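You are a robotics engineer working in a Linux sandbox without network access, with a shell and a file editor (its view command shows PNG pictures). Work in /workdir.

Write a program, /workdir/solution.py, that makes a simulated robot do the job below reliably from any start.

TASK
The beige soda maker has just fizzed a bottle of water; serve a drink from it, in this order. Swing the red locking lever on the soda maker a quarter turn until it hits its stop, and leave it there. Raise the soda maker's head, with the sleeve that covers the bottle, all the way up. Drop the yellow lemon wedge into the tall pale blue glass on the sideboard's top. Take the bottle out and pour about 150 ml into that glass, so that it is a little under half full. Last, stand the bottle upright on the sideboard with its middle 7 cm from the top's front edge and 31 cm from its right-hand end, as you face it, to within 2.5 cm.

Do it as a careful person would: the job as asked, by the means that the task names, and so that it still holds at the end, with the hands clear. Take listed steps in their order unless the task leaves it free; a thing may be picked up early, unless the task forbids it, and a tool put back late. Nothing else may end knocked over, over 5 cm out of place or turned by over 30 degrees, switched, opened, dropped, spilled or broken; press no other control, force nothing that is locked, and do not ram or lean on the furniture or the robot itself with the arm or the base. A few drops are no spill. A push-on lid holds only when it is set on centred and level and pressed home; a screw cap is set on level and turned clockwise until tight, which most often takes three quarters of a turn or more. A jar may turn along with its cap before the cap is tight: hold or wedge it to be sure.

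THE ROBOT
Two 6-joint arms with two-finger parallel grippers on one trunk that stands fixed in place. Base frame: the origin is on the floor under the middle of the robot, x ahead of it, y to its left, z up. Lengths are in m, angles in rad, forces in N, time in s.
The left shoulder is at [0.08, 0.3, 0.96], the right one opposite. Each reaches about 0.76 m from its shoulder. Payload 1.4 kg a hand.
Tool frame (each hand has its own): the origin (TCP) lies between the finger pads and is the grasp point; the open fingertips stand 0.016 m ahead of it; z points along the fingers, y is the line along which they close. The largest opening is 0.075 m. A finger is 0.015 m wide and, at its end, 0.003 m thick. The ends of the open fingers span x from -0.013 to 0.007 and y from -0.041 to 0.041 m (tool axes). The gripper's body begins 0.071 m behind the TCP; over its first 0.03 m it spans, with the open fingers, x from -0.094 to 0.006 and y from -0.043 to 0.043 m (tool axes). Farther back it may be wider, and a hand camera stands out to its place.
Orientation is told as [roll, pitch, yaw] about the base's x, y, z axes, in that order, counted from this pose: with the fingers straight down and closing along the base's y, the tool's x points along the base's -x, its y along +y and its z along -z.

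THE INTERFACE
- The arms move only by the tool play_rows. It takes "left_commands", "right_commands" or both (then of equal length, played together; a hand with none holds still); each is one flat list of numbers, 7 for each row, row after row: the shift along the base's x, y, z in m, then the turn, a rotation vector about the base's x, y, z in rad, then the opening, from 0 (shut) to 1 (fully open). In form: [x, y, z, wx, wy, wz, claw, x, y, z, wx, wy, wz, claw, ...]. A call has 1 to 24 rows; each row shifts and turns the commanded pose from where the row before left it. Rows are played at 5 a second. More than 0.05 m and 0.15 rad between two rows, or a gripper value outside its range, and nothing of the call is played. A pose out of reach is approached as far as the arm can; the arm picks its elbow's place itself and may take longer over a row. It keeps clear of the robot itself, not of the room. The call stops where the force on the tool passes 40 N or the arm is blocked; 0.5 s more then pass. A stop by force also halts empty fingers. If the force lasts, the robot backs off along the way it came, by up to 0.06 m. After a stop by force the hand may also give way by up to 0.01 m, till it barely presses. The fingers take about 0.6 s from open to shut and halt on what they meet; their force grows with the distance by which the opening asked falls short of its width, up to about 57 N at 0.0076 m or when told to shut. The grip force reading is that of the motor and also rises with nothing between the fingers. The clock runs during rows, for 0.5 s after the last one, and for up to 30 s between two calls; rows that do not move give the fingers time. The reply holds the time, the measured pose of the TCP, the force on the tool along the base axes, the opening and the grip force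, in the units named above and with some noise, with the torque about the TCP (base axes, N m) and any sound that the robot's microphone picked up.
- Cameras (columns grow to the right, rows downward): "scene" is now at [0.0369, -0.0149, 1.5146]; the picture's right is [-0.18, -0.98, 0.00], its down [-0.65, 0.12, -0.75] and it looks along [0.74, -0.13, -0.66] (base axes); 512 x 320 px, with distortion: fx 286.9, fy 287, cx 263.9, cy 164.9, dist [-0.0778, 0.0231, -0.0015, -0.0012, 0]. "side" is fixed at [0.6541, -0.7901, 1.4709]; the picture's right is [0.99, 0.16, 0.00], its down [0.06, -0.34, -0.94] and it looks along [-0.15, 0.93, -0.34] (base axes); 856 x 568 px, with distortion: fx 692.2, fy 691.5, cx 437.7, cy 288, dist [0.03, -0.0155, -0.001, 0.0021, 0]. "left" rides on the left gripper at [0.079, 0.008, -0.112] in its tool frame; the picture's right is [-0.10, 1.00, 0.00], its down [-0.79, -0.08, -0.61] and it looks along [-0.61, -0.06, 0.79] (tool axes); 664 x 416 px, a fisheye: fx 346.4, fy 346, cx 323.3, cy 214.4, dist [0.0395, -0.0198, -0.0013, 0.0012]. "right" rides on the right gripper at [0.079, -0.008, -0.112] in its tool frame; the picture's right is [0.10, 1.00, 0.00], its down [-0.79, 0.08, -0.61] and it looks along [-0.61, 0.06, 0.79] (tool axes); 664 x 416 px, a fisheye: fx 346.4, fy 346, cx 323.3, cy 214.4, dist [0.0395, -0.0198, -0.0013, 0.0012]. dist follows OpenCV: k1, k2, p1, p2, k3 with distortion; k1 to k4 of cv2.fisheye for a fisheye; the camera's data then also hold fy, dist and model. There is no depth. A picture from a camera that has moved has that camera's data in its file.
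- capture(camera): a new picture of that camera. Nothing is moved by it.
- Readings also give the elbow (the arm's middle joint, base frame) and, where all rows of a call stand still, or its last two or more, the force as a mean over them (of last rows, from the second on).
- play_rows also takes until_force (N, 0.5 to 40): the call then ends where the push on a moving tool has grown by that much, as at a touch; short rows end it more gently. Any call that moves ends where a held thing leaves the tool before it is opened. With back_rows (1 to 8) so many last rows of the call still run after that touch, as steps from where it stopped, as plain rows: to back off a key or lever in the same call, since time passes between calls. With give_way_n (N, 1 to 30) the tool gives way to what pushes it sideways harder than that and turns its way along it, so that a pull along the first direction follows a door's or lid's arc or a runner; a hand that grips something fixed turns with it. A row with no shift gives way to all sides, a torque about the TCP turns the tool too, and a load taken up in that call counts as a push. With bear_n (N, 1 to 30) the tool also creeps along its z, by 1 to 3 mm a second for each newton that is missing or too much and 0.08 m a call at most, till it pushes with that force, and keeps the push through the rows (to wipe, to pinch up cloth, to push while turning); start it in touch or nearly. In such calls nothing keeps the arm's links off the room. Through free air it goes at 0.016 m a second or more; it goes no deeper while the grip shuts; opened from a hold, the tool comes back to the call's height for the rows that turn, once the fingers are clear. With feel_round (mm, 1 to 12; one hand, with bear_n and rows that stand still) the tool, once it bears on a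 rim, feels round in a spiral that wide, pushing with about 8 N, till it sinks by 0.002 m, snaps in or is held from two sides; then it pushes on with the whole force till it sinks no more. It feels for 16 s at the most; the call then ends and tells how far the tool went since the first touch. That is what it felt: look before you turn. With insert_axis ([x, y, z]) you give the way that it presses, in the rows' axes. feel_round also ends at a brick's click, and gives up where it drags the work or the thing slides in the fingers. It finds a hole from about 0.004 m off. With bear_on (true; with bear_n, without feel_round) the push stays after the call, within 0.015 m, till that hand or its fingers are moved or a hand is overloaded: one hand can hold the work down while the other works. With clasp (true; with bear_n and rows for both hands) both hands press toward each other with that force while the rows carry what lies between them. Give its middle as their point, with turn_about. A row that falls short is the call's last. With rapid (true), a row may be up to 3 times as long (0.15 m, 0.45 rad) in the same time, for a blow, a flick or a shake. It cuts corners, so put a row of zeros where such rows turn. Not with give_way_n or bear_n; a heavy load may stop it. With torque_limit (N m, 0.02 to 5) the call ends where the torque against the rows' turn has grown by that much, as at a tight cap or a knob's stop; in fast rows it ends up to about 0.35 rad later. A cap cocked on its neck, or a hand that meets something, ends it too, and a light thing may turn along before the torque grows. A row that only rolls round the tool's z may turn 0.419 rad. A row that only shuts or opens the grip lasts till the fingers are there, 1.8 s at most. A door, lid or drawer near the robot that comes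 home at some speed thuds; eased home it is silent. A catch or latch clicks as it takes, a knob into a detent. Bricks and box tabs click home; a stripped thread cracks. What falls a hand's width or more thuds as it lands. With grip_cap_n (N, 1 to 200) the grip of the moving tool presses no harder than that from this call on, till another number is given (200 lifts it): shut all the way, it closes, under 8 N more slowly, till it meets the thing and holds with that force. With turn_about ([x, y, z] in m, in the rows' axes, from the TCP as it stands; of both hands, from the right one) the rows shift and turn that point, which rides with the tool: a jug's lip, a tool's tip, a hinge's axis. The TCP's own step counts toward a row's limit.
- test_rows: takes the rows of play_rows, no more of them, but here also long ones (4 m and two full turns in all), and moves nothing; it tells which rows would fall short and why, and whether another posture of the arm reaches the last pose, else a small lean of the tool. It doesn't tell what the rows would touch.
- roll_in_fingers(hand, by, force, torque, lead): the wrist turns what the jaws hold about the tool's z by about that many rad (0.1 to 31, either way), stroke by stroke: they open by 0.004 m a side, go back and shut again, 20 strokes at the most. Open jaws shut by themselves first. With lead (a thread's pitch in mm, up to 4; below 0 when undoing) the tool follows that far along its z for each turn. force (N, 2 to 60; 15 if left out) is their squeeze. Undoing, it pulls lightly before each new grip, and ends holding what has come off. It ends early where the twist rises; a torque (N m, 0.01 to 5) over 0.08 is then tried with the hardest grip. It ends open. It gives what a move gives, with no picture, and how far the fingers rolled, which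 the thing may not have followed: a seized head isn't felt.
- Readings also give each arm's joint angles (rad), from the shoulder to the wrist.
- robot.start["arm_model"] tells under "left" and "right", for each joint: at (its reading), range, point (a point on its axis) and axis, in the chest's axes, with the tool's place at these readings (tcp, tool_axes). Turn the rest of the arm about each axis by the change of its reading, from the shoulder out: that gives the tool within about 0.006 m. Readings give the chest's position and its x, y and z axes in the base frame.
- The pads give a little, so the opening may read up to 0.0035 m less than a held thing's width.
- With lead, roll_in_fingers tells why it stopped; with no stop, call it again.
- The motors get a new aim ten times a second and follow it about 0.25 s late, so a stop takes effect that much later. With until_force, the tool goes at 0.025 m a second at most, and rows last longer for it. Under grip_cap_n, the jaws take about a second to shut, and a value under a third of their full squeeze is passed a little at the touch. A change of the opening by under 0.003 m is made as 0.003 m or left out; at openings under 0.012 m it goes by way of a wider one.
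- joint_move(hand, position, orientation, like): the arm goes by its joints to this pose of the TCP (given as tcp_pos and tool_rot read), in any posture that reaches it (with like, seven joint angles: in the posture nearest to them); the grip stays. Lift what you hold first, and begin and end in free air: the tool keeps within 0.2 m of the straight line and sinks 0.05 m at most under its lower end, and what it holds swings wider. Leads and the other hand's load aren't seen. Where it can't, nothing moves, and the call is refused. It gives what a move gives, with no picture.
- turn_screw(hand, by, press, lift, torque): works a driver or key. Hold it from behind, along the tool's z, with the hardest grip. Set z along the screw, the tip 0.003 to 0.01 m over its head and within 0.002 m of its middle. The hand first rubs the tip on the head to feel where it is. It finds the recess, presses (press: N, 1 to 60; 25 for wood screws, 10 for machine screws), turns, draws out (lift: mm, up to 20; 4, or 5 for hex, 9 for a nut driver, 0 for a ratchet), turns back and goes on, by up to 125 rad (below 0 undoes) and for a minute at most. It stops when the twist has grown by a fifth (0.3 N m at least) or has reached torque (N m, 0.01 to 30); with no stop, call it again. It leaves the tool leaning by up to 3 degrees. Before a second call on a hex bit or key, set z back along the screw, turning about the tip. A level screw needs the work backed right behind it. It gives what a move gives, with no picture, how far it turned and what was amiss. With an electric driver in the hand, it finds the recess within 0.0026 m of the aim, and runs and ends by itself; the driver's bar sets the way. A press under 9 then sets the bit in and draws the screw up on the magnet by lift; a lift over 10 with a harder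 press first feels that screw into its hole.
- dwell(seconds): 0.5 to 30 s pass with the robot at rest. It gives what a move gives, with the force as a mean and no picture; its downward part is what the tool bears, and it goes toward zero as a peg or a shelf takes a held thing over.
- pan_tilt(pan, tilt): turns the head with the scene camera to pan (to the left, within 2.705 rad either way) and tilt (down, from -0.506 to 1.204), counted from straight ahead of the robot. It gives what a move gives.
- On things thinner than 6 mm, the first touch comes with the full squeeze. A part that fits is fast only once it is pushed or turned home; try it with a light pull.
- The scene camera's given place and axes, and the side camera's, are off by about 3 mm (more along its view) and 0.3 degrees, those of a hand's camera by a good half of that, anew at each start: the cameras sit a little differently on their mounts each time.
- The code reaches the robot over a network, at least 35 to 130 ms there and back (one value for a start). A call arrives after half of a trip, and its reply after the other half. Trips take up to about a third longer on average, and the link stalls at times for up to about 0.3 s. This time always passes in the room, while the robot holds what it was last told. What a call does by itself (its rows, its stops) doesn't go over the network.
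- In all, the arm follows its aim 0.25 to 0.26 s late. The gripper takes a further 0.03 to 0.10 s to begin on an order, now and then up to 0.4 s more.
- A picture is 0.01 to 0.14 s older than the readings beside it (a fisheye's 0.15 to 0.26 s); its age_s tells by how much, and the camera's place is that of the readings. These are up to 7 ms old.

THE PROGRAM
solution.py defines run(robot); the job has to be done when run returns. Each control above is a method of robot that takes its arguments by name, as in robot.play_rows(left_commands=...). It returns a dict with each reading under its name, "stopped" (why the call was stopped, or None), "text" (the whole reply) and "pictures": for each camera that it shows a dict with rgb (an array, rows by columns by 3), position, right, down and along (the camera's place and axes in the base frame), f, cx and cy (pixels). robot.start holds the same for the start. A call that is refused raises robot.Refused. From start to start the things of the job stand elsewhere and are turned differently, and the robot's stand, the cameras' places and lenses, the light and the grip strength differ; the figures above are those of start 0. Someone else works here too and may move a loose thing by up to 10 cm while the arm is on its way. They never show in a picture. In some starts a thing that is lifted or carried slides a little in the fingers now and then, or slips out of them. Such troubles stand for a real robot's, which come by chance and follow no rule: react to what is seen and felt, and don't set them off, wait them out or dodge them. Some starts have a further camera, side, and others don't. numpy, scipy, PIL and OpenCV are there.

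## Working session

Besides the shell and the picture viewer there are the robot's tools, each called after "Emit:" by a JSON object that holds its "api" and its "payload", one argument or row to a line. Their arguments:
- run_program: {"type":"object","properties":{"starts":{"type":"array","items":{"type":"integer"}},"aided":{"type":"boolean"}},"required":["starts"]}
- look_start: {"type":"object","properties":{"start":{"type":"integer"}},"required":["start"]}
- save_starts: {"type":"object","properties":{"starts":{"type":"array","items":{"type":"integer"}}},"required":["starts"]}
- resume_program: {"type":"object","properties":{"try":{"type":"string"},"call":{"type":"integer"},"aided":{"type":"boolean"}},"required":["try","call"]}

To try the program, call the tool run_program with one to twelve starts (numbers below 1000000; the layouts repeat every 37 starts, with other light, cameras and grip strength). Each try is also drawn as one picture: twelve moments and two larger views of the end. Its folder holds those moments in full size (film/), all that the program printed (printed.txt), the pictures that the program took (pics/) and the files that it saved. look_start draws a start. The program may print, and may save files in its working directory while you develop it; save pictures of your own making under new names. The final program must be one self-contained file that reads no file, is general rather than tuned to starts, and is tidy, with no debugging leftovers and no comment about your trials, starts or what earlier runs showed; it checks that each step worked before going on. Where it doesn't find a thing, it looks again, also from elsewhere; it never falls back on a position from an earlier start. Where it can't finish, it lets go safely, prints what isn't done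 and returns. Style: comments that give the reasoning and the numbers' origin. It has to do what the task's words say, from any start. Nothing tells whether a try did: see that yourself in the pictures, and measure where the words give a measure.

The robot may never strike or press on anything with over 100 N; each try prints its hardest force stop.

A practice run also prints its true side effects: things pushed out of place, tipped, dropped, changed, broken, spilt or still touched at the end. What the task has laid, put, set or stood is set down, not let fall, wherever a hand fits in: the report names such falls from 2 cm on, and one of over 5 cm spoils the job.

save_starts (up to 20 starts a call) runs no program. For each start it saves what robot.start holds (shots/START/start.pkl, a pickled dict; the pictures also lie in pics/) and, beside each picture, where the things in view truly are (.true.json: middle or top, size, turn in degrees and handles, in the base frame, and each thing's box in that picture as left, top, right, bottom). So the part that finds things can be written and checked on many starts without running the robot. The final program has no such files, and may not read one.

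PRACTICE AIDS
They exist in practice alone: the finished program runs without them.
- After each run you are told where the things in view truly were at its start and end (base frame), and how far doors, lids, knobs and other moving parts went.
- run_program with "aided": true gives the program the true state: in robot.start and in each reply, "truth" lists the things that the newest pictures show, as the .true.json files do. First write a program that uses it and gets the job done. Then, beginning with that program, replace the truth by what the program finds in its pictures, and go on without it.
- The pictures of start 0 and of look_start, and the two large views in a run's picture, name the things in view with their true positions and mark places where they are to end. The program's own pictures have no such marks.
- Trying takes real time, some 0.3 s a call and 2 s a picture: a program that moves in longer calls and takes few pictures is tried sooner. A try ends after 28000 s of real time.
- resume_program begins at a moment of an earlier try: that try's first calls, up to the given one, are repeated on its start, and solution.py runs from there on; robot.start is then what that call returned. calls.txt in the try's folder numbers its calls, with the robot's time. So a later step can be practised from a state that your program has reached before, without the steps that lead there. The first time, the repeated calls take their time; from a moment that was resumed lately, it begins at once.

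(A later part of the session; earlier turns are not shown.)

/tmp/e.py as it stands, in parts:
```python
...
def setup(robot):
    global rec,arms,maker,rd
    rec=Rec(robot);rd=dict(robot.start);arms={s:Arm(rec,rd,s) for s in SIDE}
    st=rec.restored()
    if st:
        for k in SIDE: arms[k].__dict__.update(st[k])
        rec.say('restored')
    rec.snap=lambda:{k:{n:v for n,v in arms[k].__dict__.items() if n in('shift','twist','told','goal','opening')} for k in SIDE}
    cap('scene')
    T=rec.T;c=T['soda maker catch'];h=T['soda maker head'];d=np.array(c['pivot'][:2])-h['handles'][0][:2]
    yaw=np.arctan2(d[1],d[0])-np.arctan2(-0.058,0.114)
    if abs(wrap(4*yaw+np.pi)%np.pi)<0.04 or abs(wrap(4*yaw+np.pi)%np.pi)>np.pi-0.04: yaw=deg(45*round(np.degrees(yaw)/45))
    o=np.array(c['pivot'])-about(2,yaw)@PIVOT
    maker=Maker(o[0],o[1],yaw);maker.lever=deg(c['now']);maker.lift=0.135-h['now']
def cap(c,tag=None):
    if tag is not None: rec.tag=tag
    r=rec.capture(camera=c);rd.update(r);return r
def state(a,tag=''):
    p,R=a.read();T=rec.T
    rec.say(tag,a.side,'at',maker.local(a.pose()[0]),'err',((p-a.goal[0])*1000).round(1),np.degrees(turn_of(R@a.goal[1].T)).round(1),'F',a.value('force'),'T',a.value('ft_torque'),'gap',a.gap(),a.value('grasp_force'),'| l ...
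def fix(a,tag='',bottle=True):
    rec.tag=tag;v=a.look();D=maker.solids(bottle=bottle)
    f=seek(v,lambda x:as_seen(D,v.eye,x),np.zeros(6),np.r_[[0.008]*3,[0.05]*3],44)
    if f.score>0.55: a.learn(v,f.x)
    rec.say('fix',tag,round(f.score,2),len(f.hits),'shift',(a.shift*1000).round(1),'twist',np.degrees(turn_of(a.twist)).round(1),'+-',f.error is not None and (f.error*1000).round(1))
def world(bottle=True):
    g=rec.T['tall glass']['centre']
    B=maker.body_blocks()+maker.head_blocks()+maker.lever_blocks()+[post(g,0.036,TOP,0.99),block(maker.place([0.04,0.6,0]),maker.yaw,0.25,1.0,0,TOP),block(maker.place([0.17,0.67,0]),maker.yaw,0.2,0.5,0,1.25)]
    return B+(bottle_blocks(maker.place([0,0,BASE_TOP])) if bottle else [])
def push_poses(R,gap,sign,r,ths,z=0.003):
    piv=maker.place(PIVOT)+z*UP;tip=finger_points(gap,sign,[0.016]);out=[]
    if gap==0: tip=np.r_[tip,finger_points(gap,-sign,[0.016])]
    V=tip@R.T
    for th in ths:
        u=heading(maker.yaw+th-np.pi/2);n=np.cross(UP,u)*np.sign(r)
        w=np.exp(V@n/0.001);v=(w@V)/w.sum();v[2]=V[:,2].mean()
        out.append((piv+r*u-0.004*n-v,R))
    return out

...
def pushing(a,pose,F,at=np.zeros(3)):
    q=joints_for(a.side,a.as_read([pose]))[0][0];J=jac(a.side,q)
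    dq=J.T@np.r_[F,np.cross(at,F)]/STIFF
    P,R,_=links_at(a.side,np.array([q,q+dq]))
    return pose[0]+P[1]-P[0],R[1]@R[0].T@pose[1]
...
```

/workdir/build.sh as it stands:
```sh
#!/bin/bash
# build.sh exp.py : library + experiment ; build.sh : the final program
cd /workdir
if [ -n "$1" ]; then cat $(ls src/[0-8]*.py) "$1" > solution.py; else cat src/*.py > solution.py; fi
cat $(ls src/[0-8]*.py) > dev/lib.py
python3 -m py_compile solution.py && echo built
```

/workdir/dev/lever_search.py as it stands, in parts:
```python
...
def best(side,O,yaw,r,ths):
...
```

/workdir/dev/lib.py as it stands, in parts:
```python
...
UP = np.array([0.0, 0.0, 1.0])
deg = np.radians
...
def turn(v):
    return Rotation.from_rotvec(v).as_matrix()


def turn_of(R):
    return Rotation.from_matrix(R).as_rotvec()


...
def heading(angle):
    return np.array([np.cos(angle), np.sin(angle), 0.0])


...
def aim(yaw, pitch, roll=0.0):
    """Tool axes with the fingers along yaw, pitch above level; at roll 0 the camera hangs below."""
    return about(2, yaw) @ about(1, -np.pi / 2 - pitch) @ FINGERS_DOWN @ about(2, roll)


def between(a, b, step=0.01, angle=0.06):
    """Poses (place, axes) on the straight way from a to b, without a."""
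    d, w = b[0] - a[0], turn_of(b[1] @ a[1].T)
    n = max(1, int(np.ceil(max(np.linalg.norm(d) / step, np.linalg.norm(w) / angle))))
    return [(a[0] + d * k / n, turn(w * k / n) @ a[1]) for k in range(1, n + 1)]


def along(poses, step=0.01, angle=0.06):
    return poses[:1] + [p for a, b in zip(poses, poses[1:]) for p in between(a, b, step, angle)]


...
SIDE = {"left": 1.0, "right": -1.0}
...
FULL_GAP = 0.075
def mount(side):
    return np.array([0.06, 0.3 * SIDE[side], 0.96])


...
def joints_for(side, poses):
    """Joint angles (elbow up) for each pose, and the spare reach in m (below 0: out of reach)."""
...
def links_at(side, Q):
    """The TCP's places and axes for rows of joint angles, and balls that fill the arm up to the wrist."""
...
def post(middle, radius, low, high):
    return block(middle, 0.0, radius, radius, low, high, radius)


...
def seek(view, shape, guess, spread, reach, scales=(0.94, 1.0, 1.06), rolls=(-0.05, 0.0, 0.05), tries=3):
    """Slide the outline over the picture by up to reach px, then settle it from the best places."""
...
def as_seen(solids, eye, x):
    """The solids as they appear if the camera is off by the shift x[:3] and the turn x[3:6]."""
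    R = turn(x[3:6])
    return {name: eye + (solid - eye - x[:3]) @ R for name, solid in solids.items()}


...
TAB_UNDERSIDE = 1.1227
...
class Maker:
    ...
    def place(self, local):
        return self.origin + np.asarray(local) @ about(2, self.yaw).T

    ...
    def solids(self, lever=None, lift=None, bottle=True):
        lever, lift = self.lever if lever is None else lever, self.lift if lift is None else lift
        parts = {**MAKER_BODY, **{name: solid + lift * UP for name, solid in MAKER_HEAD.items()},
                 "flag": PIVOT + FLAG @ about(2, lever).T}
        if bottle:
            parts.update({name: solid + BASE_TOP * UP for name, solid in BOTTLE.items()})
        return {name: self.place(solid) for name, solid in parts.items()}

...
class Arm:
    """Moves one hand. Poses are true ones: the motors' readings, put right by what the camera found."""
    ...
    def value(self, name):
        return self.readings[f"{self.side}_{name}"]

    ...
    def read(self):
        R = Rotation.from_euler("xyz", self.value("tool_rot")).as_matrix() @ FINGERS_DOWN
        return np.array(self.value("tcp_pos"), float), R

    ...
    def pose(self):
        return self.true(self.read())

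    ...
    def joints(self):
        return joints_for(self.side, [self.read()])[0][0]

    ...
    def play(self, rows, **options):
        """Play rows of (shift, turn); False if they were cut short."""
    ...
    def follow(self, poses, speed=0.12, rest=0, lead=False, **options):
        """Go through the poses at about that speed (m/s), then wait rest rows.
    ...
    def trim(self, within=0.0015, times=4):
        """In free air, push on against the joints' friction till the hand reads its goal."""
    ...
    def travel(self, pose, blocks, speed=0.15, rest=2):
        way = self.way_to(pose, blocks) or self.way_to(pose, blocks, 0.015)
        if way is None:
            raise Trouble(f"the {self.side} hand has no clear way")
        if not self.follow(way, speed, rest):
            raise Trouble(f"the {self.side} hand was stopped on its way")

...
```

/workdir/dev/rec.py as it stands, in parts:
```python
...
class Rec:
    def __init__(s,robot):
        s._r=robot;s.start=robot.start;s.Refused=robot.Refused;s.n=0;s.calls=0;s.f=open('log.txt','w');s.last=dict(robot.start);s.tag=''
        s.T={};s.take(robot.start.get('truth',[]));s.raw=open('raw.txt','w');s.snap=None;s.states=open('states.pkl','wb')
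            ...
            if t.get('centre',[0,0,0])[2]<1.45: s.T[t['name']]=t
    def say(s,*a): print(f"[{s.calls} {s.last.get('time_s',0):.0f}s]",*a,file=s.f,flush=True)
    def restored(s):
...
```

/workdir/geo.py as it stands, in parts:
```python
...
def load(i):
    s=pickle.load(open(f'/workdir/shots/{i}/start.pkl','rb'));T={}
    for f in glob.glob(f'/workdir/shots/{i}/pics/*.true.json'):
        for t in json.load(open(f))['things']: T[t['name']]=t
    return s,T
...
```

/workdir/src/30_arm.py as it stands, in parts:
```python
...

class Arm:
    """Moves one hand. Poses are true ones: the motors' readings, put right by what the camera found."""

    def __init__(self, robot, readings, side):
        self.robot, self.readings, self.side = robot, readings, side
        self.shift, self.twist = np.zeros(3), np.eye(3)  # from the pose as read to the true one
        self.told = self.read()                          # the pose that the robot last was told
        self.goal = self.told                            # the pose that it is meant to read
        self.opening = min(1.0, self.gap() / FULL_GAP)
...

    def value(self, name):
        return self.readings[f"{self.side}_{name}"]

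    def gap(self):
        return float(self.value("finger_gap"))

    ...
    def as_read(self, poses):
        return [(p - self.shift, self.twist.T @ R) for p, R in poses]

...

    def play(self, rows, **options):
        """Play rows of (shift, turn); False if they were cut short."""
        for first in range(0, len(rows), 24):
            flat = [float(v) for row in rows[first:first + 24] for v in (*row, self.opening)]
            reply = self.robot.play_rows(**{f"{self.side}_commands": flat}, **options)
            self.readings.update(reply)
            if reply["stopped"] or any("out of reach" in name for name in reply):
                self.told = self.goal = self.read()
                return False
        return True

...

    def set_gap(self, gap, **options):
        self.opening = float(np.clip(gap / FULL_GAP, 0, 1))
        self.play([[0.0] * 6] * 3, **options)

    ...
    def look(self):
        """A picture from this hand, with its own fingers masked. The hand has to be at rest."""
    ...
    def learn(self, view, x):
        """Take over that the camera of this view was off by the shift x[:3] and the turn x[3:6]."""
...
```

Emit:
{"api": "resume_program", "payload": {
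  "try": "runs/008_start23",
  "call": 78,
  "aided": true
}}

```text
start 23: the program ran to its end; ended at 96 s after 23 calls; force stops 0; side effects: soda maker head is still touched; picture: runs/012_start23/film.png
truly, at the start (base frame, m): soda maker catch middle [0.706, -0.026, 1.176], turned to 0.0 degrees (shut 0.0, open 90.0); soda maker head middle [0.657, 0.027, 1.132], slid to 0.135 (shut 0.0, open 0.138); lemon wedge middle [0.568, 0.121, 0.867], turned -161.0 degrees; tall glass middle [0.622, -0.183, 0.925], turned 136.0 degrees; soda bottle middle [0.656, 0.027, 0.989], turned 180.0 degrees; sideboard top [0.511, 0.76, 0.86], turned -180.0 degrees; filter spigot middle [0.644, 0.287, 1.044], turned to 0.0 degrees (shut 0.0, open 60.0); linen cupboard drawer middle [0.624, 0.1, 0.733], slid to 0.0 (shut 0.0, open 0.304); water filter middle [0.734, 0.287, 0.99], turned -90.0 degrees; dispenser knob middle [0.606, 0.62, 1.026], turned to 0.0 degrees (shut 0.0, open 360.0); filter reservoir middle [0.756, 0.287, 1.145], turned -90.0 degrees; cereal dispenser middle [0.676, 0.62, 1.035], turned -90.0 degrees
truly, at the end (base frame, m): soda maker catch middle [0.706, -0.033, 1.176], turned to 90.0 degrees (shut 0.0, open 90.0); soda maker head middle [0.659, 0.023, 1.15], slid to 0.117 (shut 0.0, open 0.138); lemon wedge middle [0.568, 0.121, 0.867], turned -161.0 degrees; tall glass middle [0.622, -0.183, 0.925], turned 136.0 degrees; soda bottle middle [0.658, 0.023, 0.989], turned -178.0 degrees; sideboard top [0.511, 0.76, 0.86], turned -180.0 degrees; fizz button middle [0.663, 0.024, 1.177], slid to -0.0 (shut 0.0, open 0.003); soda maker middle [0.703, 0.024, 1.08], turned -88.0 degrees; filter reservoir middle [0.756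, 0.287, 1.145], turned -90.0 degrees; filter spigot middle [0.644, 0.287, 1.044], turned to 0.0 degrees (shut 0.0, open 60.0); water filter middle [0.734, 0.287, 0.99], turned -90.0 degrees; lid middle [0.85, -0.15, 0.868], turned -180.0 degrees; tall glass middle [0.814, -0.018, 1.565], turned -98.0 degrees; linen cupboard drawer middle [0.624, 0.1, 0.733], slid to 0.0 (shut 0.0, open 0.304); tall glass middle [0.815, 0.089, 1.565], turned -81.0 degrees
truly, parts that move: soda maker catch turns from 0 (shut) to 90 (open) degrees: 0 at the start, 0 to 90 on the way, 90 at the end; soda maker head slides from 0 (shut) to 138 (open) mm: 135 at the start, 117 to 135 on the way, 117 at the end; filter spigot turns from 0 (shut) to 60 (open) degrees: 0 at the start, 0 to 0 on the way, 0 at the end; linen cupboard drawer slides from 0 (shut) to 304 (open) mm: 0 at the start, 0 to 0 on the way, 0 at the end; dispenser knob turns from 0 (shut) to 360 (open) degrees: 0 at the start, 0 to 0 on the way, 0 at the end; fizz button slides from 0 (shut) to 3 (open) mm: -0 at the start, -0 to -0 on the way, -0 at the end
```

```bash
cd /workdir; cat runs/012_start23/log.txt | cut -c1-330 | sed "s/'name': 'soda bottle', //; s/'size.*'yaw'/yaw/"
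```

```text
[0 70s] restored
[4 76s] fix pre 0.63 828 shift [ 12.8   2.7 -16.6] twist [-2.4  1.7  0.3] +- [0.3 0.5 0.3 0.9 1.2 2.1]
[8 80s] fix pre2 0.62 834 shift [ 13.    0.5 -17.3] twist [-2.6  1.7  0. ] +- [0.3 0.4 0.2 0.8 1.  1.8]
[11 84s] in right at [ 0.0109 -0.0402  1.1401] err [1.2 0.1 0.1] [-0.1 -0.2 -0.3] F [-6.2, -2.5, -0.1] T [0.02, -0.07, 0.0] gap 0.075 0.0 | lever 90.0 piv [0.71, -0.033, 1.16] head 0.135
[15 88s] F8 right at [ 0.0111 -0.0399  1.1436] err [1.4 0.5 3.6] [ 0.1 -0.6 -0.3] F [-0.4, 0.7, 1.7] T [-0.2, 0.14, 0.1] gap 0.0589 10.4 | lever 90.0 piv [0.71, -0.033, 1.16] head 0.135
[17 90s] F14 right at [ 0.0111 -0.0399  1.1436] err [1.4 0.5 3.6] [ 0.1 -0.6 -0.3] F [0.7, -0.1, 1.6] T [-0.25, 0.18, 0.06] gap 0.0589 9.8 | lever 90.0 piv [0.71, -0.033, 1.16] head 0.135
[19 93s] F20 right at [ 0.011  -0.0398  1.1436] err [1.3 0.6 3.6] [ 0.1 -0.6 -0.3] F [1.4, 0.3, 2.0] T [-0.37, 0.24, 0.08] gap 0.0586 16.8 | lever 90.0 piv [0.71, -0.033, 1.16] head 0.135
[21 95s] F26 right at [ 0.0108 -0.0416  1.1518] err [ 1.2 -1.3 11.8] [ 0.7 -2.1 -0.5] F [-10.7, -3.9, -1.3] T [0.19, -0.11, -0.01] gap 0.0414 23.0 | lever 90.0 piv [0.71, -0.033, 1.16] head 0.117
```

```bash
cd /workdir; tail -5 runs/012_start23/calls.txt; cat > dev/e1.py <<'E'
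def run(robot):
    setup(robot);a=arms['right']
    def st(tag): cap('scene',tag);state(a,tag)
    a.opening=1.0;a.play([[0.0]*6]*3,grip_cap_n=200);st('open')
    p,R=a.pose();a.follow([(p-0.09*R[:,2],R)],0.06,1);st('out')
    R=aim(maker.yaw+deg(15),0,deg(90))
    sign=-np.sign(R[2,1]);tipv=R@[-0.003,sign*0.0375,0.016]
    tip=maker.place([-0.056,0,TAB_UNDERSIDE-0.008+maker.lift])
    a.travel((tip-tipv-0.06*R[:,2],R),world());fix(a,'tab')
    a.follow([(tip-tipv,R)],0.05,1);a.trim();state(a,'under');p=tip-tipv+0.008*UP;h0=rec.T['soda maker head']['now']
    for F in (4,6,8,10,12,14,16,18):
        way=[pushing(a,(p,R),f*UP,tipv) for f in (2,F-1,F,F-1,2,1)]
        ok=a.follow(way,0.12,lead=True);st(f'F{F}')
        if not ok or rec.T['soda maker head']['now']<h0-0.03: break
E
cat dev/exp_common.py dev/e1.py > /tmp/e.py; ./build.sh /tmp/e.py
```

```text
97 92.7 s capture
98 95.3 s play_rows
99 95.5 s capture
100 95.6 s capture
101 95.8 s capture
built
```

Emit:
{"api": "resume_program", "payload": {
  "try": "runs/012_start23",
  "call": 98,
  "aided": true
}}

```text
start 23: the program ran to its end; ended at 132 s after 26 calls; force stops 0; side effects: none; picture: runs/013_start23/film.png
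truly, at the start (base frame, m): soda maker catch middle [0.706, -0.026, 1.176], turned to 0.0 degrees (shut 0.0, open 90.0); soda maker head middle [0.657, 0.027, 1.132], slid to 0.135 (shut 0.0, open 0.138); lemon wedge middle [0.568, 0.121, 0.867], turned -161.0 degrees; tall glass middle [0.622, -0.183, 0.925], turned 136.0 degrees; soda bottle middle [0.656, 0.027, 0.989], turned 180.0 degrees; sideboard top [0.511, 0.76, 0.86], turned -180.0 degrees; filter spigot middle [0.644, 0.287, 1.044], turned to 0.0 degrees (shut 0.0, open 60.0); linen cupboard drawer middle [0.624, 0.1, 0.733], slid to 0.0 (shut 0.0, open 0.304); water filter middle [0.734, 0.287, 0.99], turned -90.0 degrees; dispenser knob middle [0.606, 0.62, 1.026], turned to 0.0 degrees (shut 0.0, open 360.0); filter reservoir middle [0.756, 0.287, 1.145], turned -90.0 degrees; cereal dispenser middle [0.676, 0.62, 1.035], turned -90.0 degrees
truly, at the end (base frame, m): soda maker catch middle [0.705, -0.033, 1.176], turned to 90.0 degrees (shut 0.0, open 90.0); soda maker head middle [0.658, 0.023, 1.19], slid to 0.0768 (shut 0.0, open 0.138); lemon wedge middle [0.568, 0.121, 0.867], turned -161.0 degrees; tall glass middle [0.622, -0.183, 0.925], turned 136.0 degrees; soda bottle middle [0.657, 0.023, 0.989], turned -178.0 degrees; sideboard top [0.511, 0.76, 0.86], turned -180.0 degrees; fizz button middle [0.662, 0.023, 1.217], slid to -0.0 (shut 0.0, open 0.003); soda maker middle [0.702, 0.024, 1.08], turned -88.0 degrees; filter spigot middle [0.644, 0.287, 1.044], turned to 0.0 degrees (shut 0.0, open 60.0); filter reservoir middle [0.756, 0.287, 1.145], turned -90.0 degrees; water filter middle [0.734, 0.287, 0.99], turned -90.0 degrees; tall glass middle [0.814, -0.018, 1.565], turned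 -98.0 degrees; tall glass middle [0.815, 0.089, 1.565], turned -81.0 degrees; lid middle [0.85, -0.15, 0.868], turned -180.0 degrees
truly, parts that move: soda maker catch turns from 0 (shut) to 90 (open) degrees: 0 at the start, 0 to 90 on the way, 90 at the end; soda maker head slides from 0 (shut) to 138 (open) mm: 135 at the start, 76.8 to 135 on the way, 76.8 at the end; filter spigot turns from 0 (shut) to 60 (open) degrees: 0 at the start, 0 to 0 on the way, 0 at the end; linen cupboard drawer slides from 0 (shut) to 304 (open) mm: 0 at the start, 0 to 0 on the way, 0 at the end; dispenser knob turns from 0 (shut) to 360 (open) degrees: 0 at the start, 0 to 0 on the way, 0 at the end; fizz button slides from 0 (shut) to 3 (open) mm: -0 at the start, -0 to -0 on the way, -0 at the end
```

```bash
cd /workdir; cat runs/013_start23/log.txt | cut -c1-330 | sed "s/'name': 'soda bottle', //; s/'size.*'yaw'/yaw/"
```

```text
[0 95s] restored
[3 97s] open right at [ 0.0105 -0.0407  1.153 ] err [ 0.8 -0.4 13. ] [ 0.6 -2.2 -0.5] F [1.1, 0.4, 1.6] T [-0.03, -0.02, -0.01] gap 0.075 0.2 | lever 90.0 piv [0.71, -0.033, 1.16] head 0.117
[5 100s] out right at [-0.0498 -0.1009  1.1312] err [  3.7   3.2 -18.7] [-0.7  1.4 -0.5] F [5.6, 0.7, -0.8] T [0.03, 0.05, 0.0] gap 0.075 0.0 | lever 90.0 piv [0.71, -0.033, 1.16] head 0.1203
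[7 104s] fix tab 0.65 832 shift [ 11.3   1.5 -15.8] twist [-4.8  3.3 -0.1] +- [0.5 0.7 0.4 0.8 1.7 2.2]
[10 108s] under right at [-0.0728 -0.0003  1.1702] err [-0.6  1.  -0. ] [ 0.1  0.1 -0.1] F [-4.5, -2.4, -1.7] T [0.04, -0.04, -0.03] gap 0.075 0.1 | lever 90.0 piv [0.71, -0.033, 1.16] head 0.1203
[12 110s] F4 right at [-0.0715 -0.0008  1.1796] err [  2.6   1.6 -10.3] [-0.6  1.1  0.2] F [-2.0, -1.4, -1.2] T [-0.03, 0.12, -0.04] gap 0.075 0.0 | lever 90.0 piv [0.71, -0.033, 1.16] head 0.1202
[14 111s] F6 right at [-0.0717 -0.      1.1805] err [ 2.4  2.4 -9.4] [-0.8  1.2  0.3] F [-5.2, -2.9, -3.6] T [0.07, -0.08, -0.03] gap 0.075 0.1 | lever 90.0 piv [0.71, -0.033, 1.16] head 0.1202
[16 113s] F8 right at [-0.0715 -0.      1.1804] err [ 2.6  2.4 -9.5] [-0.8  1.3  0.2] F [-3.3, -2.0, -1.5] T [-0.02, 0.02, -0.03] gap 0.075 0.1 | lever 90.0 piv [0.71, -0.033, 1.16] head 0.1203
[18 116s] F10 right at [-0.0714  0.0001  1.1807] err [ 2.7  2.5 -9.2] [-0.9  1.6  0.3] F [0.8, 0.5, 2.5] T [-0.05, 0.12, -0.04] gap 0.075 0.1 | lever 90.0 piv [0.71, -0.033, 1.16] head 0.1203
[20 119s] F12 right at [-0.0714 -0.0001  1.1806] err [ 2.7  2.3 -9.3] [-0.8  1.5  0.2] F [-0.5, -0.4, 0.8] T [-0.02, 0.15, -0.04] gap 0.075 0.0 | lever 90.0 piv [0.71, -0.033, 1.16] head 0.1202
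[22 123s] F14 right at [-0.072  -0.0004  1.1809] err [ 2.1  2.  -9. ] [-0.5  1.3  0.3] F [-3.2, -2.0, -0.4] T [-0.03, 0.08, -0.01] gap 0.075 0.1 | lever 90.0 piv [0.71, -0.033, 1.16] head 0.1196
[24 127s] F16 right at [-0.0746 -0.0007  1.1901] err [-0.5  1.6  0.2] [0.2 0.1 0.1] F [0.5, -0.4, -0.1] T [0.0, 0.01, -0.01] gap 0.075 0.0 | lever 90.0 piv [0.71, -0.033, 1.16] head 0.1074
[26 132s] F18 right at [-0.0738 -0.0016  1.1929] err [0.3 0.7 3. ] [ 0.7 -0.2  0. ] F [-1.7, -1.0, 1.5] T [0.06, 0.01, -0.01] gap 0.075 0.0 | lever 90.0 piv [0.71, -0.033, 1.16] head 0.0768
```

```bash
cd /workdir; cat > dev/e1.py <<'E'
import pickle
def run(robot):
    global rec
    rec=Rec(robot);rd=dict(robot.start);arms={s:Arm(rec,rd,s) for s in SIDE};rng=np.random.default_rng(1);out=[]
    for s,a in arms.items():
        p,R=a.read();a.follow([(p+0.15*UP,R),(np.array([0.3,0.3*SIDE[s],1.1]),aim(0,-0.3))],0.2)
    for s,a in arms.items():
        yaw=deg(95)*SIDE[s]
        a.travel((mount(s)+0.4*heading(yaw)+0.2*UP,aim(yaw,0)),[post([3,3],0.1,0,1)],0.25)
        for r,z,pitch,roll in ((0.72,0.2,0,90),(0.62,0.2,0,90),(0.58,0.12,0,0),(0.48,0.0,-70,0)):
            base=mount(s)+r*heading(yaw)+z*UP;R0=aim(yaw,deg(pitch),deg(roll));p,R=base,R0
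            for k in range(12):
                q0=a.joints();t0=a.told
                if k:
                    step=rng.choice([0.004,0.01,0.03]);p=p+0.3*(base-p)+step*rng.normal(size=3)*0.6;R=turn(rng.normal(size=3)*step*2)@R
                    if joints_for(s,[(p,R)])[1][0]<0.006: p=p-0.02*heading(yaw)
                ok=a.follow([(p,R)],0.05 if k else 0.15,rest=int(k%2))
                out.append(dict(s=s,ok=ok,q0=q0,q=a.joints(),qr=np.delete(a.value('joint angles'),2),told=a.told,t0=t0,read=a.read(),F=a.value('force'),T=a.value('ft_torque'),grp=r,rest=k%2))
    pickle.dump(out,open('fric.pkl','wb'))
E
cat dev/exp_common.py dev/e1.py > /tmp/e.py; ./build.sh /tmp/e.py
```

```text
built
```

Emit:
{"api": "run_program", "payload": {
  "starts": [23,0]
}}

```text
start 23: the program ran to its end; ended at 134 s after 100 calls; force stops 0; side effects: none; picture: runs/014_start23/film.png
truly, at the start (base frame, m): soda maker catch middle [0.706, -0.026, 1.176], turned to 0.0 degrees (shut 0.0, open 90.0); soda maker head middle [0.657, 0.027, 1.132], slid to 0.135 (shut 0.0, open 0.138); lemon wedge middle [0.568, 0.121, 0.867], turned -161.0 degrees; tall glass middle [0.622, -0.183, 0.925], turned 136.0 degrees; soda bottle middle [0.656, 0.027, 0.989], turned 180.0 degrees; sideboard top [0.511, 0.76, 0.86], turned -180.0 degrees; filter spigot middle [0.644, 0.287, 1.044], turned to 0.0 degrees (shut 0.0, open 60.0); linen cupboard drawer middle [0.624, 0.1, 0.733], slid to 0.0 (shut 0.0, open 0.304); water filter middle [0.734, 0.287, 0.99], turned -90.0 degrees; dispenser knob middle [0.606, 0.62, 1.026], turned to 0.0 degrees (shut 0.0, open 360.0); filter reservoir middle [0.756, 0.287, 1.145], turned -90.0 degrees; cereal dispenser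 middle [0.676, 0.62, 1.035], turned -90.0 degrees
truly, at the end (base frame, m): soda maker catch middle [0.706, -0.026, 1.176], turned to 0.0 degrees (shut 0.0, open 90.0); soda maker head middle [0.657, 0.027, 1.132], slid to 0.135 (shut 0.0, open 0.138); lemon wedge middle [0.568, 0.121, 0.867], turned -161.0 degrees; tall glass middle [0.622, -0.183, 0.925], turned 136.0 degrees; soda bottle middle [0.656, 0.027, 0.989], turned 180.0 degrees; sideboard top [0.511, 0.76, 0.86], turned -180.0 degrees
truly, parts that move: soda maker catch turns from 0 (shut) to 90 (open) degrees: 0 at the start, 0 to 0 on the way, 0 at the end; soda maker head slides from 0 (shut) to 138 (open) mm: 135 at the start, 135 to 135 on the way, 135 at the end; filter spigot turns from 0 (shut) to 60 (open) degrees: 0 at the start, 0 to 0 on the way, 0 at the end; linen cupboard drawer slides from 0 (shut) to 304 (open) mm: 0 at the start, 0 to 0 on the way, 0 at the end; dispenser knob turns from 0 (shut) to 360 (open) degrees: 0 at the start, 0 to 0 on the way, 0 at the end; fizz button slides from 0 (shut) to 3 (open) mm: -0 at the start, -0 to -0 on the way, -0 at the end

start 0: the program ran to its end; ended at 128 s after 100 calls; force stops 0; side effects: none; picture: runs/014_start0/film.png
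truly, at the start (base frame, m): soda maker catch middle [0.706, 0.069, 1.176], turned to 0.0 degrees (shut 0.0, open 90.0); soda maker head middle [0.657, 0.122, 1.132], slid to 0.135 (shut 0.0, open 0.138); lemon wedge middle [0.495, 0.181, 0.867], turned 3.0 degrees; tall glass middle [0.708, -0.077, 0.925], turned 60.0 degrees; soda bottle middle [0.656, 0.122, 0.989], turned 180.0 degrees; sideboard top [0.511, 0.76, 0.86], turned -180.0 degrees; filter spigot middle [0.644, 0.382, 1.044], turned to 0.0 degrees (shut 0.0, open 60.0); linen cupboard drawer middle [0.624, 0.1, 0.733], slid to 0.0 (shut 0.0, open 0.304); water filter middle [0.734, 0.382, 0.99], turned -90.0 degrees; dispenser knob middle [0.606, 0.62, 1.026], turned to 0.0 degrees (shut 0.0, open 360.0); fizz button middle [0.661, 0.122, 1.159], slid to -0.0 (shut 0.0, open 0.003); soda maker middle [0.701, 0.122, 1.08], turned -90.0 degrees; cereal dispenser middle [0.676, 0.62, 1.035], turned -90.0 degrees; filter reservoir middle [0.756, 0.382, 1.145], turned -90.0 degrees
truly, at the end (base frame, m): soda maker catch middle [0.706, 0.069, 1.176], turned to 0.0 degrees (shut 0.0, open 90.0); soda maker head middle [0.657, 0.122, 1.132], slid to 0.135 (shut 0.0, open 0.138); lemon wedge middle [0.495, 0.181, 0.867], turned 3.0 degrees; tall glass middle [0.708, -0.077, 0.925], turned 60.0 degrees; soda bottle middle [0.656, 0.122, 0.989], turned 180.0 degrees; sideboard top [0.511, 0.76, 0.86], turned -180.0 degrees
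truly, parts that move: soda maker catch turns from 0 (shut) to 90 (open) degrees: 0 at the start, 0 to 0 on the way, 0 at the end; soda maker head slides from 0 (shut) to 138 (open) mm: 135 at the start, 135 to 135 on the way, 135 at the end; filter spigot turns from 0 (shut) to 60 (open) degrees: 0 at the start, 0 to 0 on the way, 0 at the end; linen cupboard drawer slides from 0 (shut) to 304 (open) mm: 0 at the start, 0 to 0 on the way, 0 at the end; dispenser knob turns from 0 (shut) to 360 (open) degrees: 0 at the start, 0 to 0 on the way, 0 at the end; fizz button slides from 0 (shut) to 3 (open) mm: -0 at the start, -0 to -0 on the way, -0 at the end
```

```bash
cd /workdir; cat runs/01[45]*/log.txt | cut -c1-200 | head; cat > dev/fric.py <<'E'
import sys,pickle,glob;sys.path[:0]=['/workdir/dev']
from lib import *
np.set_printoptions(precision=1,suppress=True,linewidth=200)
W,H=260,170;im=np.full((H*4,W*6,3),255,np.uint8);row=0
for f in sorted(glob.glob('/workdir/runs/01[45]*/fric.pkl')):
    D=pickle.load(open(f,'rb'))
    for s in SIDE:
        d=[x for x in D if x['s']==s and x['ok']]
        qt=joints_for(s,[x['told'] for x in d])[0];q=np.array([x['q'] for x in d]);q0=np.array([x['q0'] for x in d])
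        print(f,s,len(d),'ik-vs-read mrad',1000*np.abs(q-[x['qr'] for x in d]).mean(0))
        e=qt-q;dq=q-q0
        for j in range(6):
            cv2.line(im,(j*W,row*H+H//2),(j*W+W-5,row*H+H//2),(200,200,200));cv2.line(im,(j*W+W//2,row*H),(j*W+W//2,row*H+H-5),(200,200,200))
            for t in(-20,-10,10,20): cv2.line(im,(j*W+W//2-5,row*H+H//2-3*t),(j*W+W//2+5,row*H+H//2-3*t),(100,100,100))
            for k,x in enumerate(d):
                col={0.72:(0,0,255),0.62:(0,150,0),0.58:(255,0,0),0.48:(0,0,0)}[x['grp']]
                cv2.circle(im,(int(j*W+W/2+np.clip(np.arcsinh(dq[k,j]/0.004)*28,-125,125)),int(row*H+H/2-np.clip(e[k,j]*3000,-80,80))),2,col,-1)
        row+=1
cv2.imwrite('/workdir/v/a.png',im)
E
python3 dev/fric.py
```

```text
[1 1s]    !! ['left hand out of reach, approached as far as the arm can: row 4 (row 4: joint 4 at its end (1 is at the shoulder); short by 0.024 m and 0.017 rad)']
[2 3s]    !! ['right hand out of reach, approached as far as the arm can: row 4 (row 4: joint 4 at its end (1 is at the shoulder); short by 0.022 m and 0.017 rad)']
[1 2s]    !! ['left hand out of reach, approached as far as the arm can: row 4 (row 4: joint 4 at its end (1 is at the shoulder); short by 0.036 m and 0.017 rad)']
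[2 3s]    !! ['right hand out of reach, approached as far as the arm can: row 4 (row 4: joint 4 at its end (1 is at the shoulder); short by 0.021 m and 0.017 rad)']
/workdir/runs/014_start0/fric.pkl left 48 ik-vs-read mrad [0.5 0.8 1.4 1.3 0.7 0.7]
/workdir/runs/014_start0/fric.pkl right 48 ik-vs-read mrad [0.6 0.9 1.7 1.3 0.8 0.7]
/workdir/runs/014_start23/fric.pkl left 48 ik-vs-read mrad [0.5 0.8 1.2 1.2 0.9 0.7]
/workdir/runs/014_start23/fric.pkl right 48 ik-vs-read mrad [0.5 1.1 2.  1.4 1.  0.7]
```

View /workdir/v/a.png

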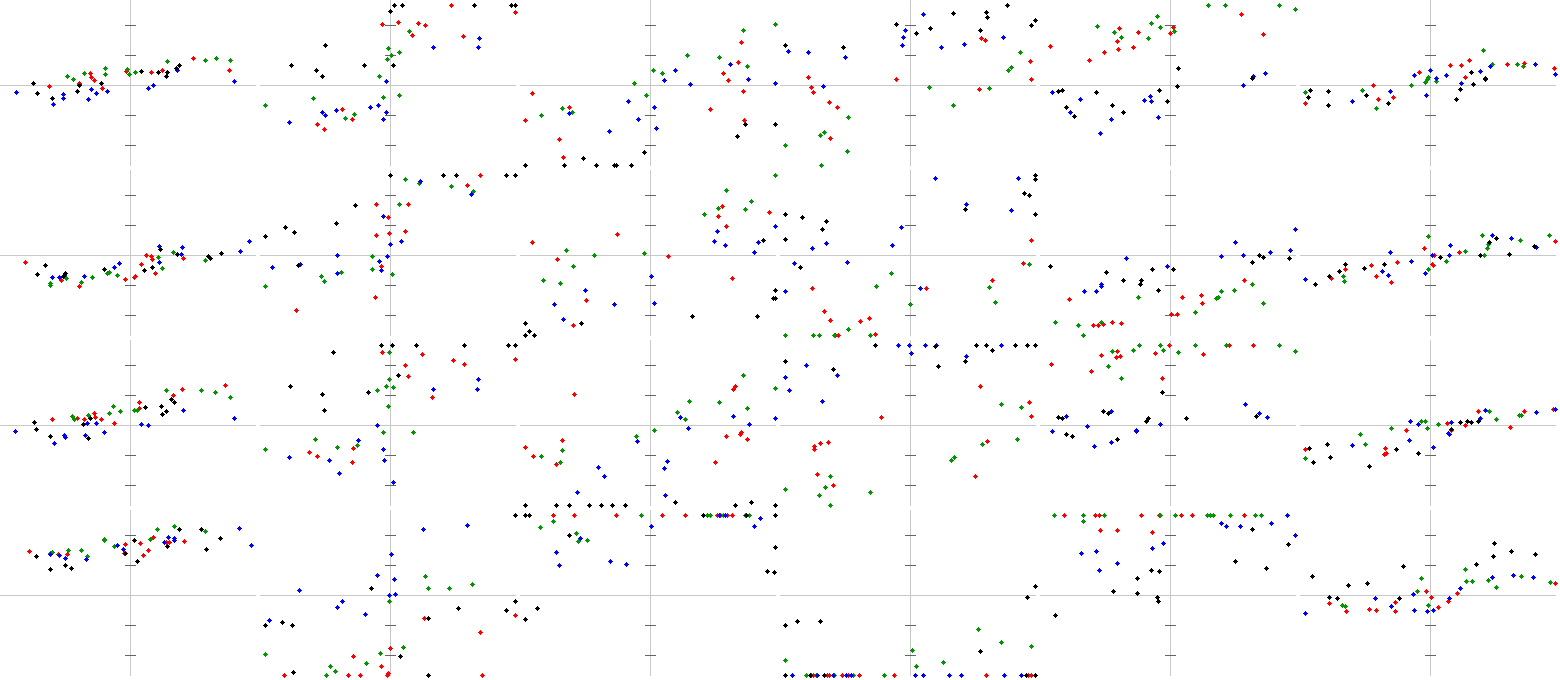

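```bash
cd /workdir; ls -la --time-style=full-iso runs/014_start23 runs/014_start0 | awk '{print $7,$9}' | cut -c1-8,19-; nproc; cat > dev/fric.py <<'E'
import sys,pickle,glob;sys.path[:0]=['/workdir/dev']
from lib import *
from scipy.optimize import least_squares
np.set_printoptions(precision=1,suppress=True,linewidth=200)
W,H=260,170;im=np.full((H*4,W*6,3),255,np.uint8);row=0
for f in sorted(glob.glob('/workdir/runs/01[45]*/fric.pkl')):
    D=pickle.load(open(f,'rb'))
    for s in SIDE:
        d=[x for x in D if x['s']==s and x['ok']]
        q=np.array([x['q'] for x in d]);q0=np.array([x['q0'] for x in d]);dq=q-q0
        def E(x): return joints_for(s,[(k['told'][0]+x[:3],k['told'][1]@turn(x[3:6])) for k in d])[0]-q
        mv=np.abs(dq)>0.004
        def res(x): return np.r_[((E(x)-x[6:12]*np.sign(dq)-x[12:18])*mv*[2,1,0.5,0.7,1,1]).ravel(),x[12:]*1.0]
        x=least_squares(res,np.zeros(18),loss='soft_l1',f_scale=0.004).x
        print(f[14:26],s,'off',x[:6]*1000,'c',x[6:12]*1000,'b',x[12:]*1000)
        e=E(x)
        for j in range(6):
            cv2.line(im,(j*W,row*H+H//2),(j*W+W-5,row*H+H//2),(200,200,200));cv2.line(im,(j*W+W//2,row*H),(j*W+W//2,row*H+H-5),(200,200,200))
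            for t in(-20,-10,10,20): cv2.line(im,(j*W+W//2-5,row*H+H//2-3*t),(j*W+W//2+5,row*H+H//2-3*t),(100,100,100))
            for k,x in enumerate(d):
                col={0.72:(0,0,255),0.62:(0,150,0),0.58:(255,0,0),0.48:(0,0,0)}[x['grp']]
                cv2.circle(im,(int(j*W+W/2+np.clip(np.arcsinh(dq[k,j]/0.004)*28,-125,125)),int(row*H+H/2-np.clip(e[k,j]*3000,-80,80))),2,col,-1)
        row+=1
cv2.imwrite('/workdir/v/a.png',im)
E
python3 dev/fric.py; head -2 runs/014_start23/raw.txt | tr '|' '\n' | grep -v "^ left_[fgje]\|^ right_[fgje]" | cut -c1-250
```

```text
 
 
06:27:18 .
06:21:58 ..
00:00:00 calls.txt
06:27:18 film
00:00:00 film.png
06:26:55 fric.pkl
06:22:00 log.txt
06:21:52 pics
06:21:52 printed.txt
06:26:55 raw.txt
06:21:51 solution.py
06:21:53 states.pkl
 
 
 
06:27:37 .
06:21:58 ..
00:00:00 calls.txt
06:27:36 film
00:00:00 film.png
06:27:12 fric.pkl
06:22:07 log.txt
06:21:59 pics
06:21:59 printed.txt
06:27:12 raw.txt
06:21:58 solution.py
06:21:59 states.pkl
2
014_start0/f left off [ -0.3  -1.4   4.3  -2.6 -15.1   0.6] c [ 2.8 13.5  7.3  6.2  5.5  4.4] b [-0.3 -5.2  2.4 -0.8 -0.3  0.4]
014_start0/f right off [  0.2   1.4   6.2   2.7 -14.4   1.9] c [ 3.5 14.1  9.5  9.   4.7  4.7] b [-0.9 -3.1 -2.1  3.9  1.  -0.2]
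014_start23/ left off [  0.2  -1.3   4.2  -0.  -19.1  -1.6] c [ 3.7 13.5  6.   6.   3.6  5.6] b [ 0.9 -4.5  1.  -1.1  1.3 -0.4]
014_start23/ right off [-7.3  0.1  2.3  2.8 12.5 -5.6] c [ 3.3 12.8  9.8  7.4  5.8  4.7] b [-0.9  2.2  2.7 -7.6  2.7 -6.7]
1 play_rows {'left_commands': 13} time_s: 1.5 
 left_tcp_pos: [0.3996, 0.2989, 1.0058] 
 left_tool_rot: [-0.005, 0.003, -0.009] 
 left hand out of reach, approached as far as the arm can: row 4 (row 4: joint 4 at its end (1 is at the shoulder); short by 0.036 m and 0.017 rad) 
 right_tcp_pos: [0.3988, -0.2995, 0.8844] 
 right_tool_rot: [-0.005, -0.007, 0.009] 
 left joints allow a turn about the tool's z of: [2.094, -2.094] 
 chest position: [0.0001, 0.0001, 0.96] 
 chest axes: [[1.0, 0.0, 0.0], [0.0, 1.0, 0.0], [0.0, 0.0, 1.0]] 
 head pan, tilt: [-0.291, 0.803]
2 play_rows {'right_commands': 13} time_s: 2.9 
 left_tcp_pos: [0.3997, 0.2989, 1.0059] 
 left_tool_rot: [-0.005, 0.002, -0.009] 
 right_tcp_pos: [0.4032, -0.2988, 1.0099] 
 right_tool_rot: [-0.005, -0.037, 0.009] 
 right hand out of reach, approached as far as the arm can: row 4 (row 4: joint 4 at its end (1 is at the shoulder); short by 0.021 m and 0.017 rad) 
 right joints allow a turn about the tool's z of: [2.094, -2.094] 
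 chest position: [0.0001, 0.0001, 0.96] 
 chest axes: [[1.0, 0.0, 0.0], [0.0, 1.0, 0.0], [0.0, 0.0, 1.0]] 
 head pan, tilt: [-0.291, 0.803]
```

View /workdir/v/a.png

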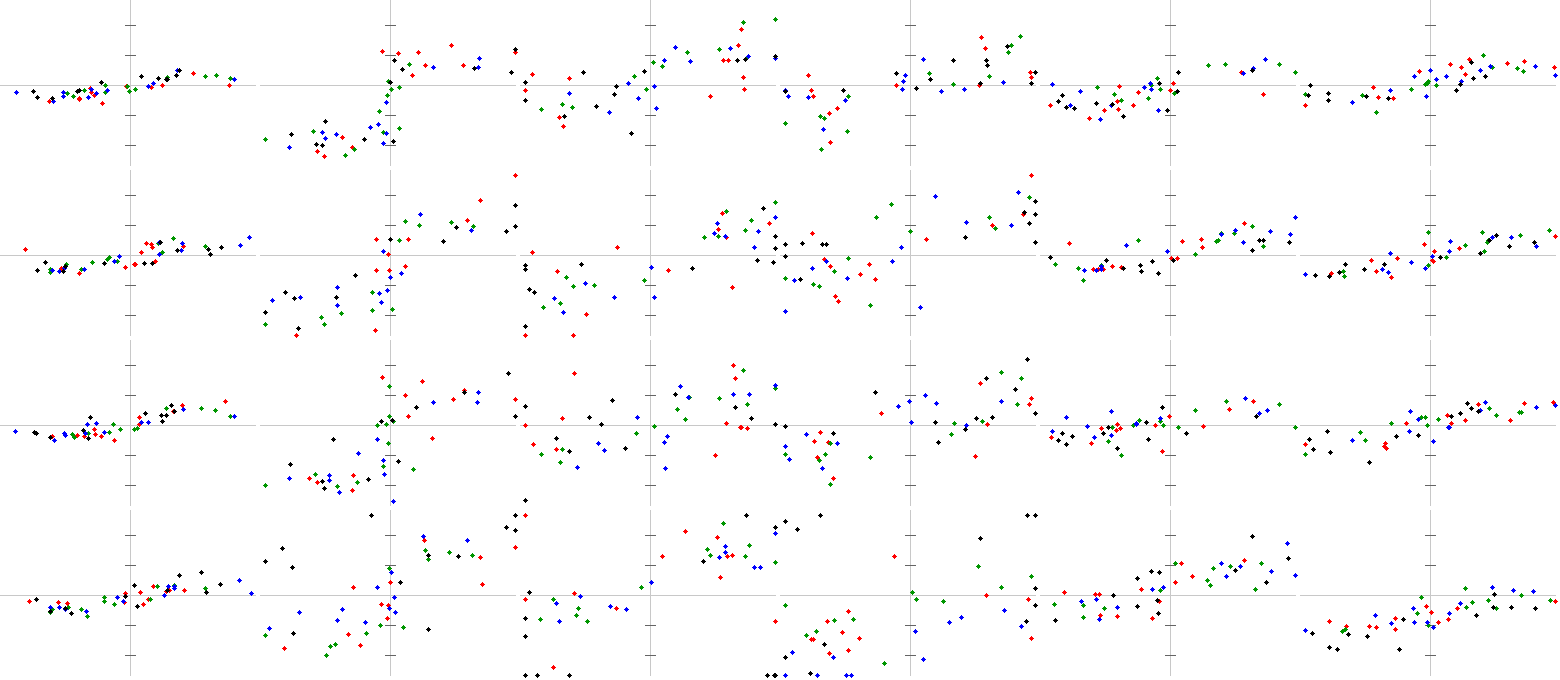

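```bash
cd /workdir; python3 - <<'E'
s=open('src/30_arm.py').read()
a=s.index('class Arm:');b=s.index('    def value(self')
s=s[:a]+'''# The joints act like springs with dry friction. Both were measured against the robot's readings.
STIFFNESS = np.array([80.0, 80.0, 80.0, 16.0, 10.0, 10.0])       # N m per rad
FRICTION = np.array([3.0, 12.5, 7.0, 6.5, 4.5, 4.5]) / 1000      # rad by which a joint stops short
STILL = [0.0] * 6


class Arm:
    """Moves one hand. Poses are true ones: the motors' readings, put right by what the camera found."""

    def __init__(self, robot, readings, side):
        self.robot, self.readings, self.side = robot, readings, side
        self.shift, self.twist = np.zeros(3), np.eye(3)  # from the pose as read to the true one
        self.opening = min(1.0, self.gap() / FULL_GAP)
        self.load = np.zeros((0, 4))                     # balls that fill what the hand carries
        self.push_at = np.zeros(3)                       # where the push acts, in the tool frame
        self.start_afresh()

    def start_afresh(self):
        self.told = self.read()                          # the pose that the robot last was told
        self.goal = self.told                            # the pose that it is meant to read
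        self.lead = (np.zeros(3), np.eye(3))             # what trim() found it has to be told on top
        self.slack = np.zeros(6)                         # the way each joint last went, -1 to 1
        self.push = np.zeros(3)                          # the force that the hand is meant to exert

'''+s[b:]
a=s.index('    def play(self');b=s.index('    def set_gap(self')
s=s[:a]+'''    def rows_for(self, q):
        """Rows that bring the joints to q, against their friction and with the push."""
        P, R, _ = links_at(self.side, q + np.vstack([np.zeros(6), 1e-4 * np.eye(6)]))
        spot = P + R @ self.push_at
        torque = (spot[1:] - spot[0]) @ self.push / 1e-4
        q = q + FRICTION * self.slack + torque / STIFFNESS
        (p,), (R,), _ = links_at(self.side, q)
        rows = []
        for p, R in between(self.told, (p + self.lead[0], self.lead[1] @ R), 0.048, 0.145):
            rows.append([*(p - self.told[0]), *turn_of(R @ self.told[1].T)])
            self.told = (p, R)
        return rows

    def rows_through(self, poses, speed, push=None):
        """Rows through the poses at that speed (m/s), while the push changes to the one given."""
        step, angle = speed / 5, min(0.13, speed * 1.2)
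        fine = along([self.goal] + self.as_read(poses), step / 5, angle / 5)
        cost = np.cumsum([0] + [max(np.linalg.norm(b[0] - a[0]) / step, np.linalg.norm(turn_of(b[1] @ a[1].T)) / angle)
                                for a, b in zip(fine, fine[1:])])
        push = self.push if push is None else np.asarray(push, float)
        count = max(1, int(np.ceil(max(cost[-1], np.linalg.norm(push - self.push) / 4))))  # 4 N fill a row
        picks = [np.abs(cost - c).argmin() for c in np.linspace(0, cost[-1], count + 1)[:-1]] + [-1]
        Q, rows = joints_for(self.side, [fine[k] for k in picks])[0], []
        for before, q, self.push in zip(Q, Q[1:], np.linspace(self.push, push, count + 1)[1:]):
            self.slack = np.clip(self.slack + (q - before) / 0.0015, -1, 1)
            rows += self.rows_for(q)
        self.goal = fine[-1]
        return rows

    def play(self, rows, **options):
        """Play rows of (shift, turn); False if they were cut short."""
        for first in range(0, len(rows), 24):
            flat = [float(v) for row in rows[first:first + 24] for v in (*row, self.opening)]
            reply = self.robot.play_rows(**{f"{self.side}_commands": flat}, **options)
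            self.readings.update(reply)
            if reply["stopped"] or any("out of reach" in name for name in reply):
                self.start_afresh()
                return False
        return True

    def follow(self, poses, speed=0.12, rest=0, push=None, **options):
        return self.play(self.rows_through(poses, speed, push) + [STILL] * rest, **options)

    def miss(self):
        """Shift and turn from where the hand reads to where it is meant to."""
        p, R = self.read()
        return self.goal[0] - p, turn_of(self.goal[1] @ R.T)

    def trim(self, within=0.0015, times=3):
        """In free air, make up what the hand still misses its goal by."""
        for _ in range(times):
            d, w = self.miss()
            if np.linalg.norm(d) < within and np.linalg.norm(w) < 12 * within:
                return
            q, now = joints_for(self.side, [self.goal, self.read()])[0]
            self.slack = np.where(np.abs(q - now) > 0.002, np.sign(q - now), self.slack)
            share = min(0.85, 0.02 / np.linalg.norm(d))
            self.lead = (self.lead[0] + share * d, turn(share * w) @ self.lead[1])
            self.play(self.rows_for(q))

'''+s[b:]
s=s.replace("self.play([[0.0] * 6] * 3, **options)","self.play([STILL] * 3, **options)")
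open('src/30_arm.py','w').write(s)
s=open('dev/exp_common.py').read()
s=s[:s.index('def push_poses')]
s=s.replace("for k in SIDE: arms[k].__dict__.update(st[k])","""for k in SIDE:
            a=arms[k];a.__dict__.update(st[k])
            if 'lead' not in st[k]: a.lead=(a.told[0]-a.goal[0],a.told[1]@a.goal[1].T)""")
s=s.replace("if n in('shift','twist','told','goal','opening')","if n not in('robot','readings')")
s=s.replace("'F',a.value('force'),'T',a.value('ft_torque'),","'lead',(a.lead[0]*1000).round(0),'F',a.value('force'),")
s=s.replace(",'piv',T['soda maker catch']['pivot']","")
s+='''
def st(a,tag): cap('scene',tag);state(a,tag)
def fix_head(a,tag='',bottle=True):
    rec.tag=tag;v=a.look();best=None
    for lift in np.arange(0,0.136,0.015):
        f=seek(v,lambda x:as_seen(maker.solids(lift=x[6],bottle=bottle),v.eye,x),np.r_[np.zeros(6),lift],np.r_[[0.005]*3,[0.03]*3,0.008],24,scales=(1.0,),rolls=(0.0,),tries=1)
        if best is None or f.score>best.score: best=f
    rec.say('fixhead',tag,round(best.score,2),'lift',best.x[6].round(4),'true',round(0.135-rec.T['soda maker head']['now'],4))
    if best.score>0.5: a.learn(v,best.x);maker.lift=best.x[6]
'''
open('dev/exp_common.py','w').write(s)
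s=open('dev/rec.py').read()
s=s.replace("print(f\"[{s.calls} {s.last.get('time_s',0):.0f}s]\"","print(f\"[{s.calls} {s.last.get('time_s',0):.0f}s w{time.time()-s.t0:.0f}]\"").replace("s._r=robot;","s._r=robot;s.t0=time.time();")
open('dev/rec.py','w').write(s)
E
cat > dev/e1.py <<'E'
def run(robot):
    setup(robot);a=arms['right']
    R=aim(maker.yaw+deg(15),0,deg(90))
    sign=-np.sign(R[2,1]);a.push_at=np.array([-0.003,sign*0.0375,0.008]);tipv=R@[-0.003,sign*0.0375,0.016]
    P=lambda h:(maker.place([-0.056,0,TAB_UNDERSIDE+h])-tipv,R)
    a.follow([P(maker.lift-0.008)],0.05,1);state(a,'under');a.trim();state(a,'trim');fix_head(a,'h0')
    for h,F in ((0.10,14.2),(0.125,14.2),(0.135,14.2),(0.135,15.5),(0.135,17)):
        rows=a.rows_through([P(maker.lift)],0.2,14.2*UP)+a.rows_through([P(h)],0.06,F*UP)+[STILL]*2+a.rows_through([P(h-0.012)],0.2,0*UP)
        rec.say(len(rows));a.play(rows+[STILL]);st(a,f'h{h}_{F}');fix_head(a,'h');rec.say(rec.T['soda bottle']['centre'])
    p,_=a.pose()
    a.follow([(P(0.12)[0]-0.04*R[:,2],R)],0.05);state(a,'back');a.follow([(P(0.12)[0]-0.10*R[:,2],R)],0.08,2);state(a,'back2');fix_head(a,'out')
    rec.dwell(seconds=5);st(a,'end');cap('side')
E
cat dev/exp_common.py dev/e1.py > /tmp/e.py; ./build.sh /tmp/e.py; tail -3 runs/013_start23/calls.txt
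```

```text
built
122 127.1 s capture
123 131.8 s play_rows
124 131.9 s capture
```

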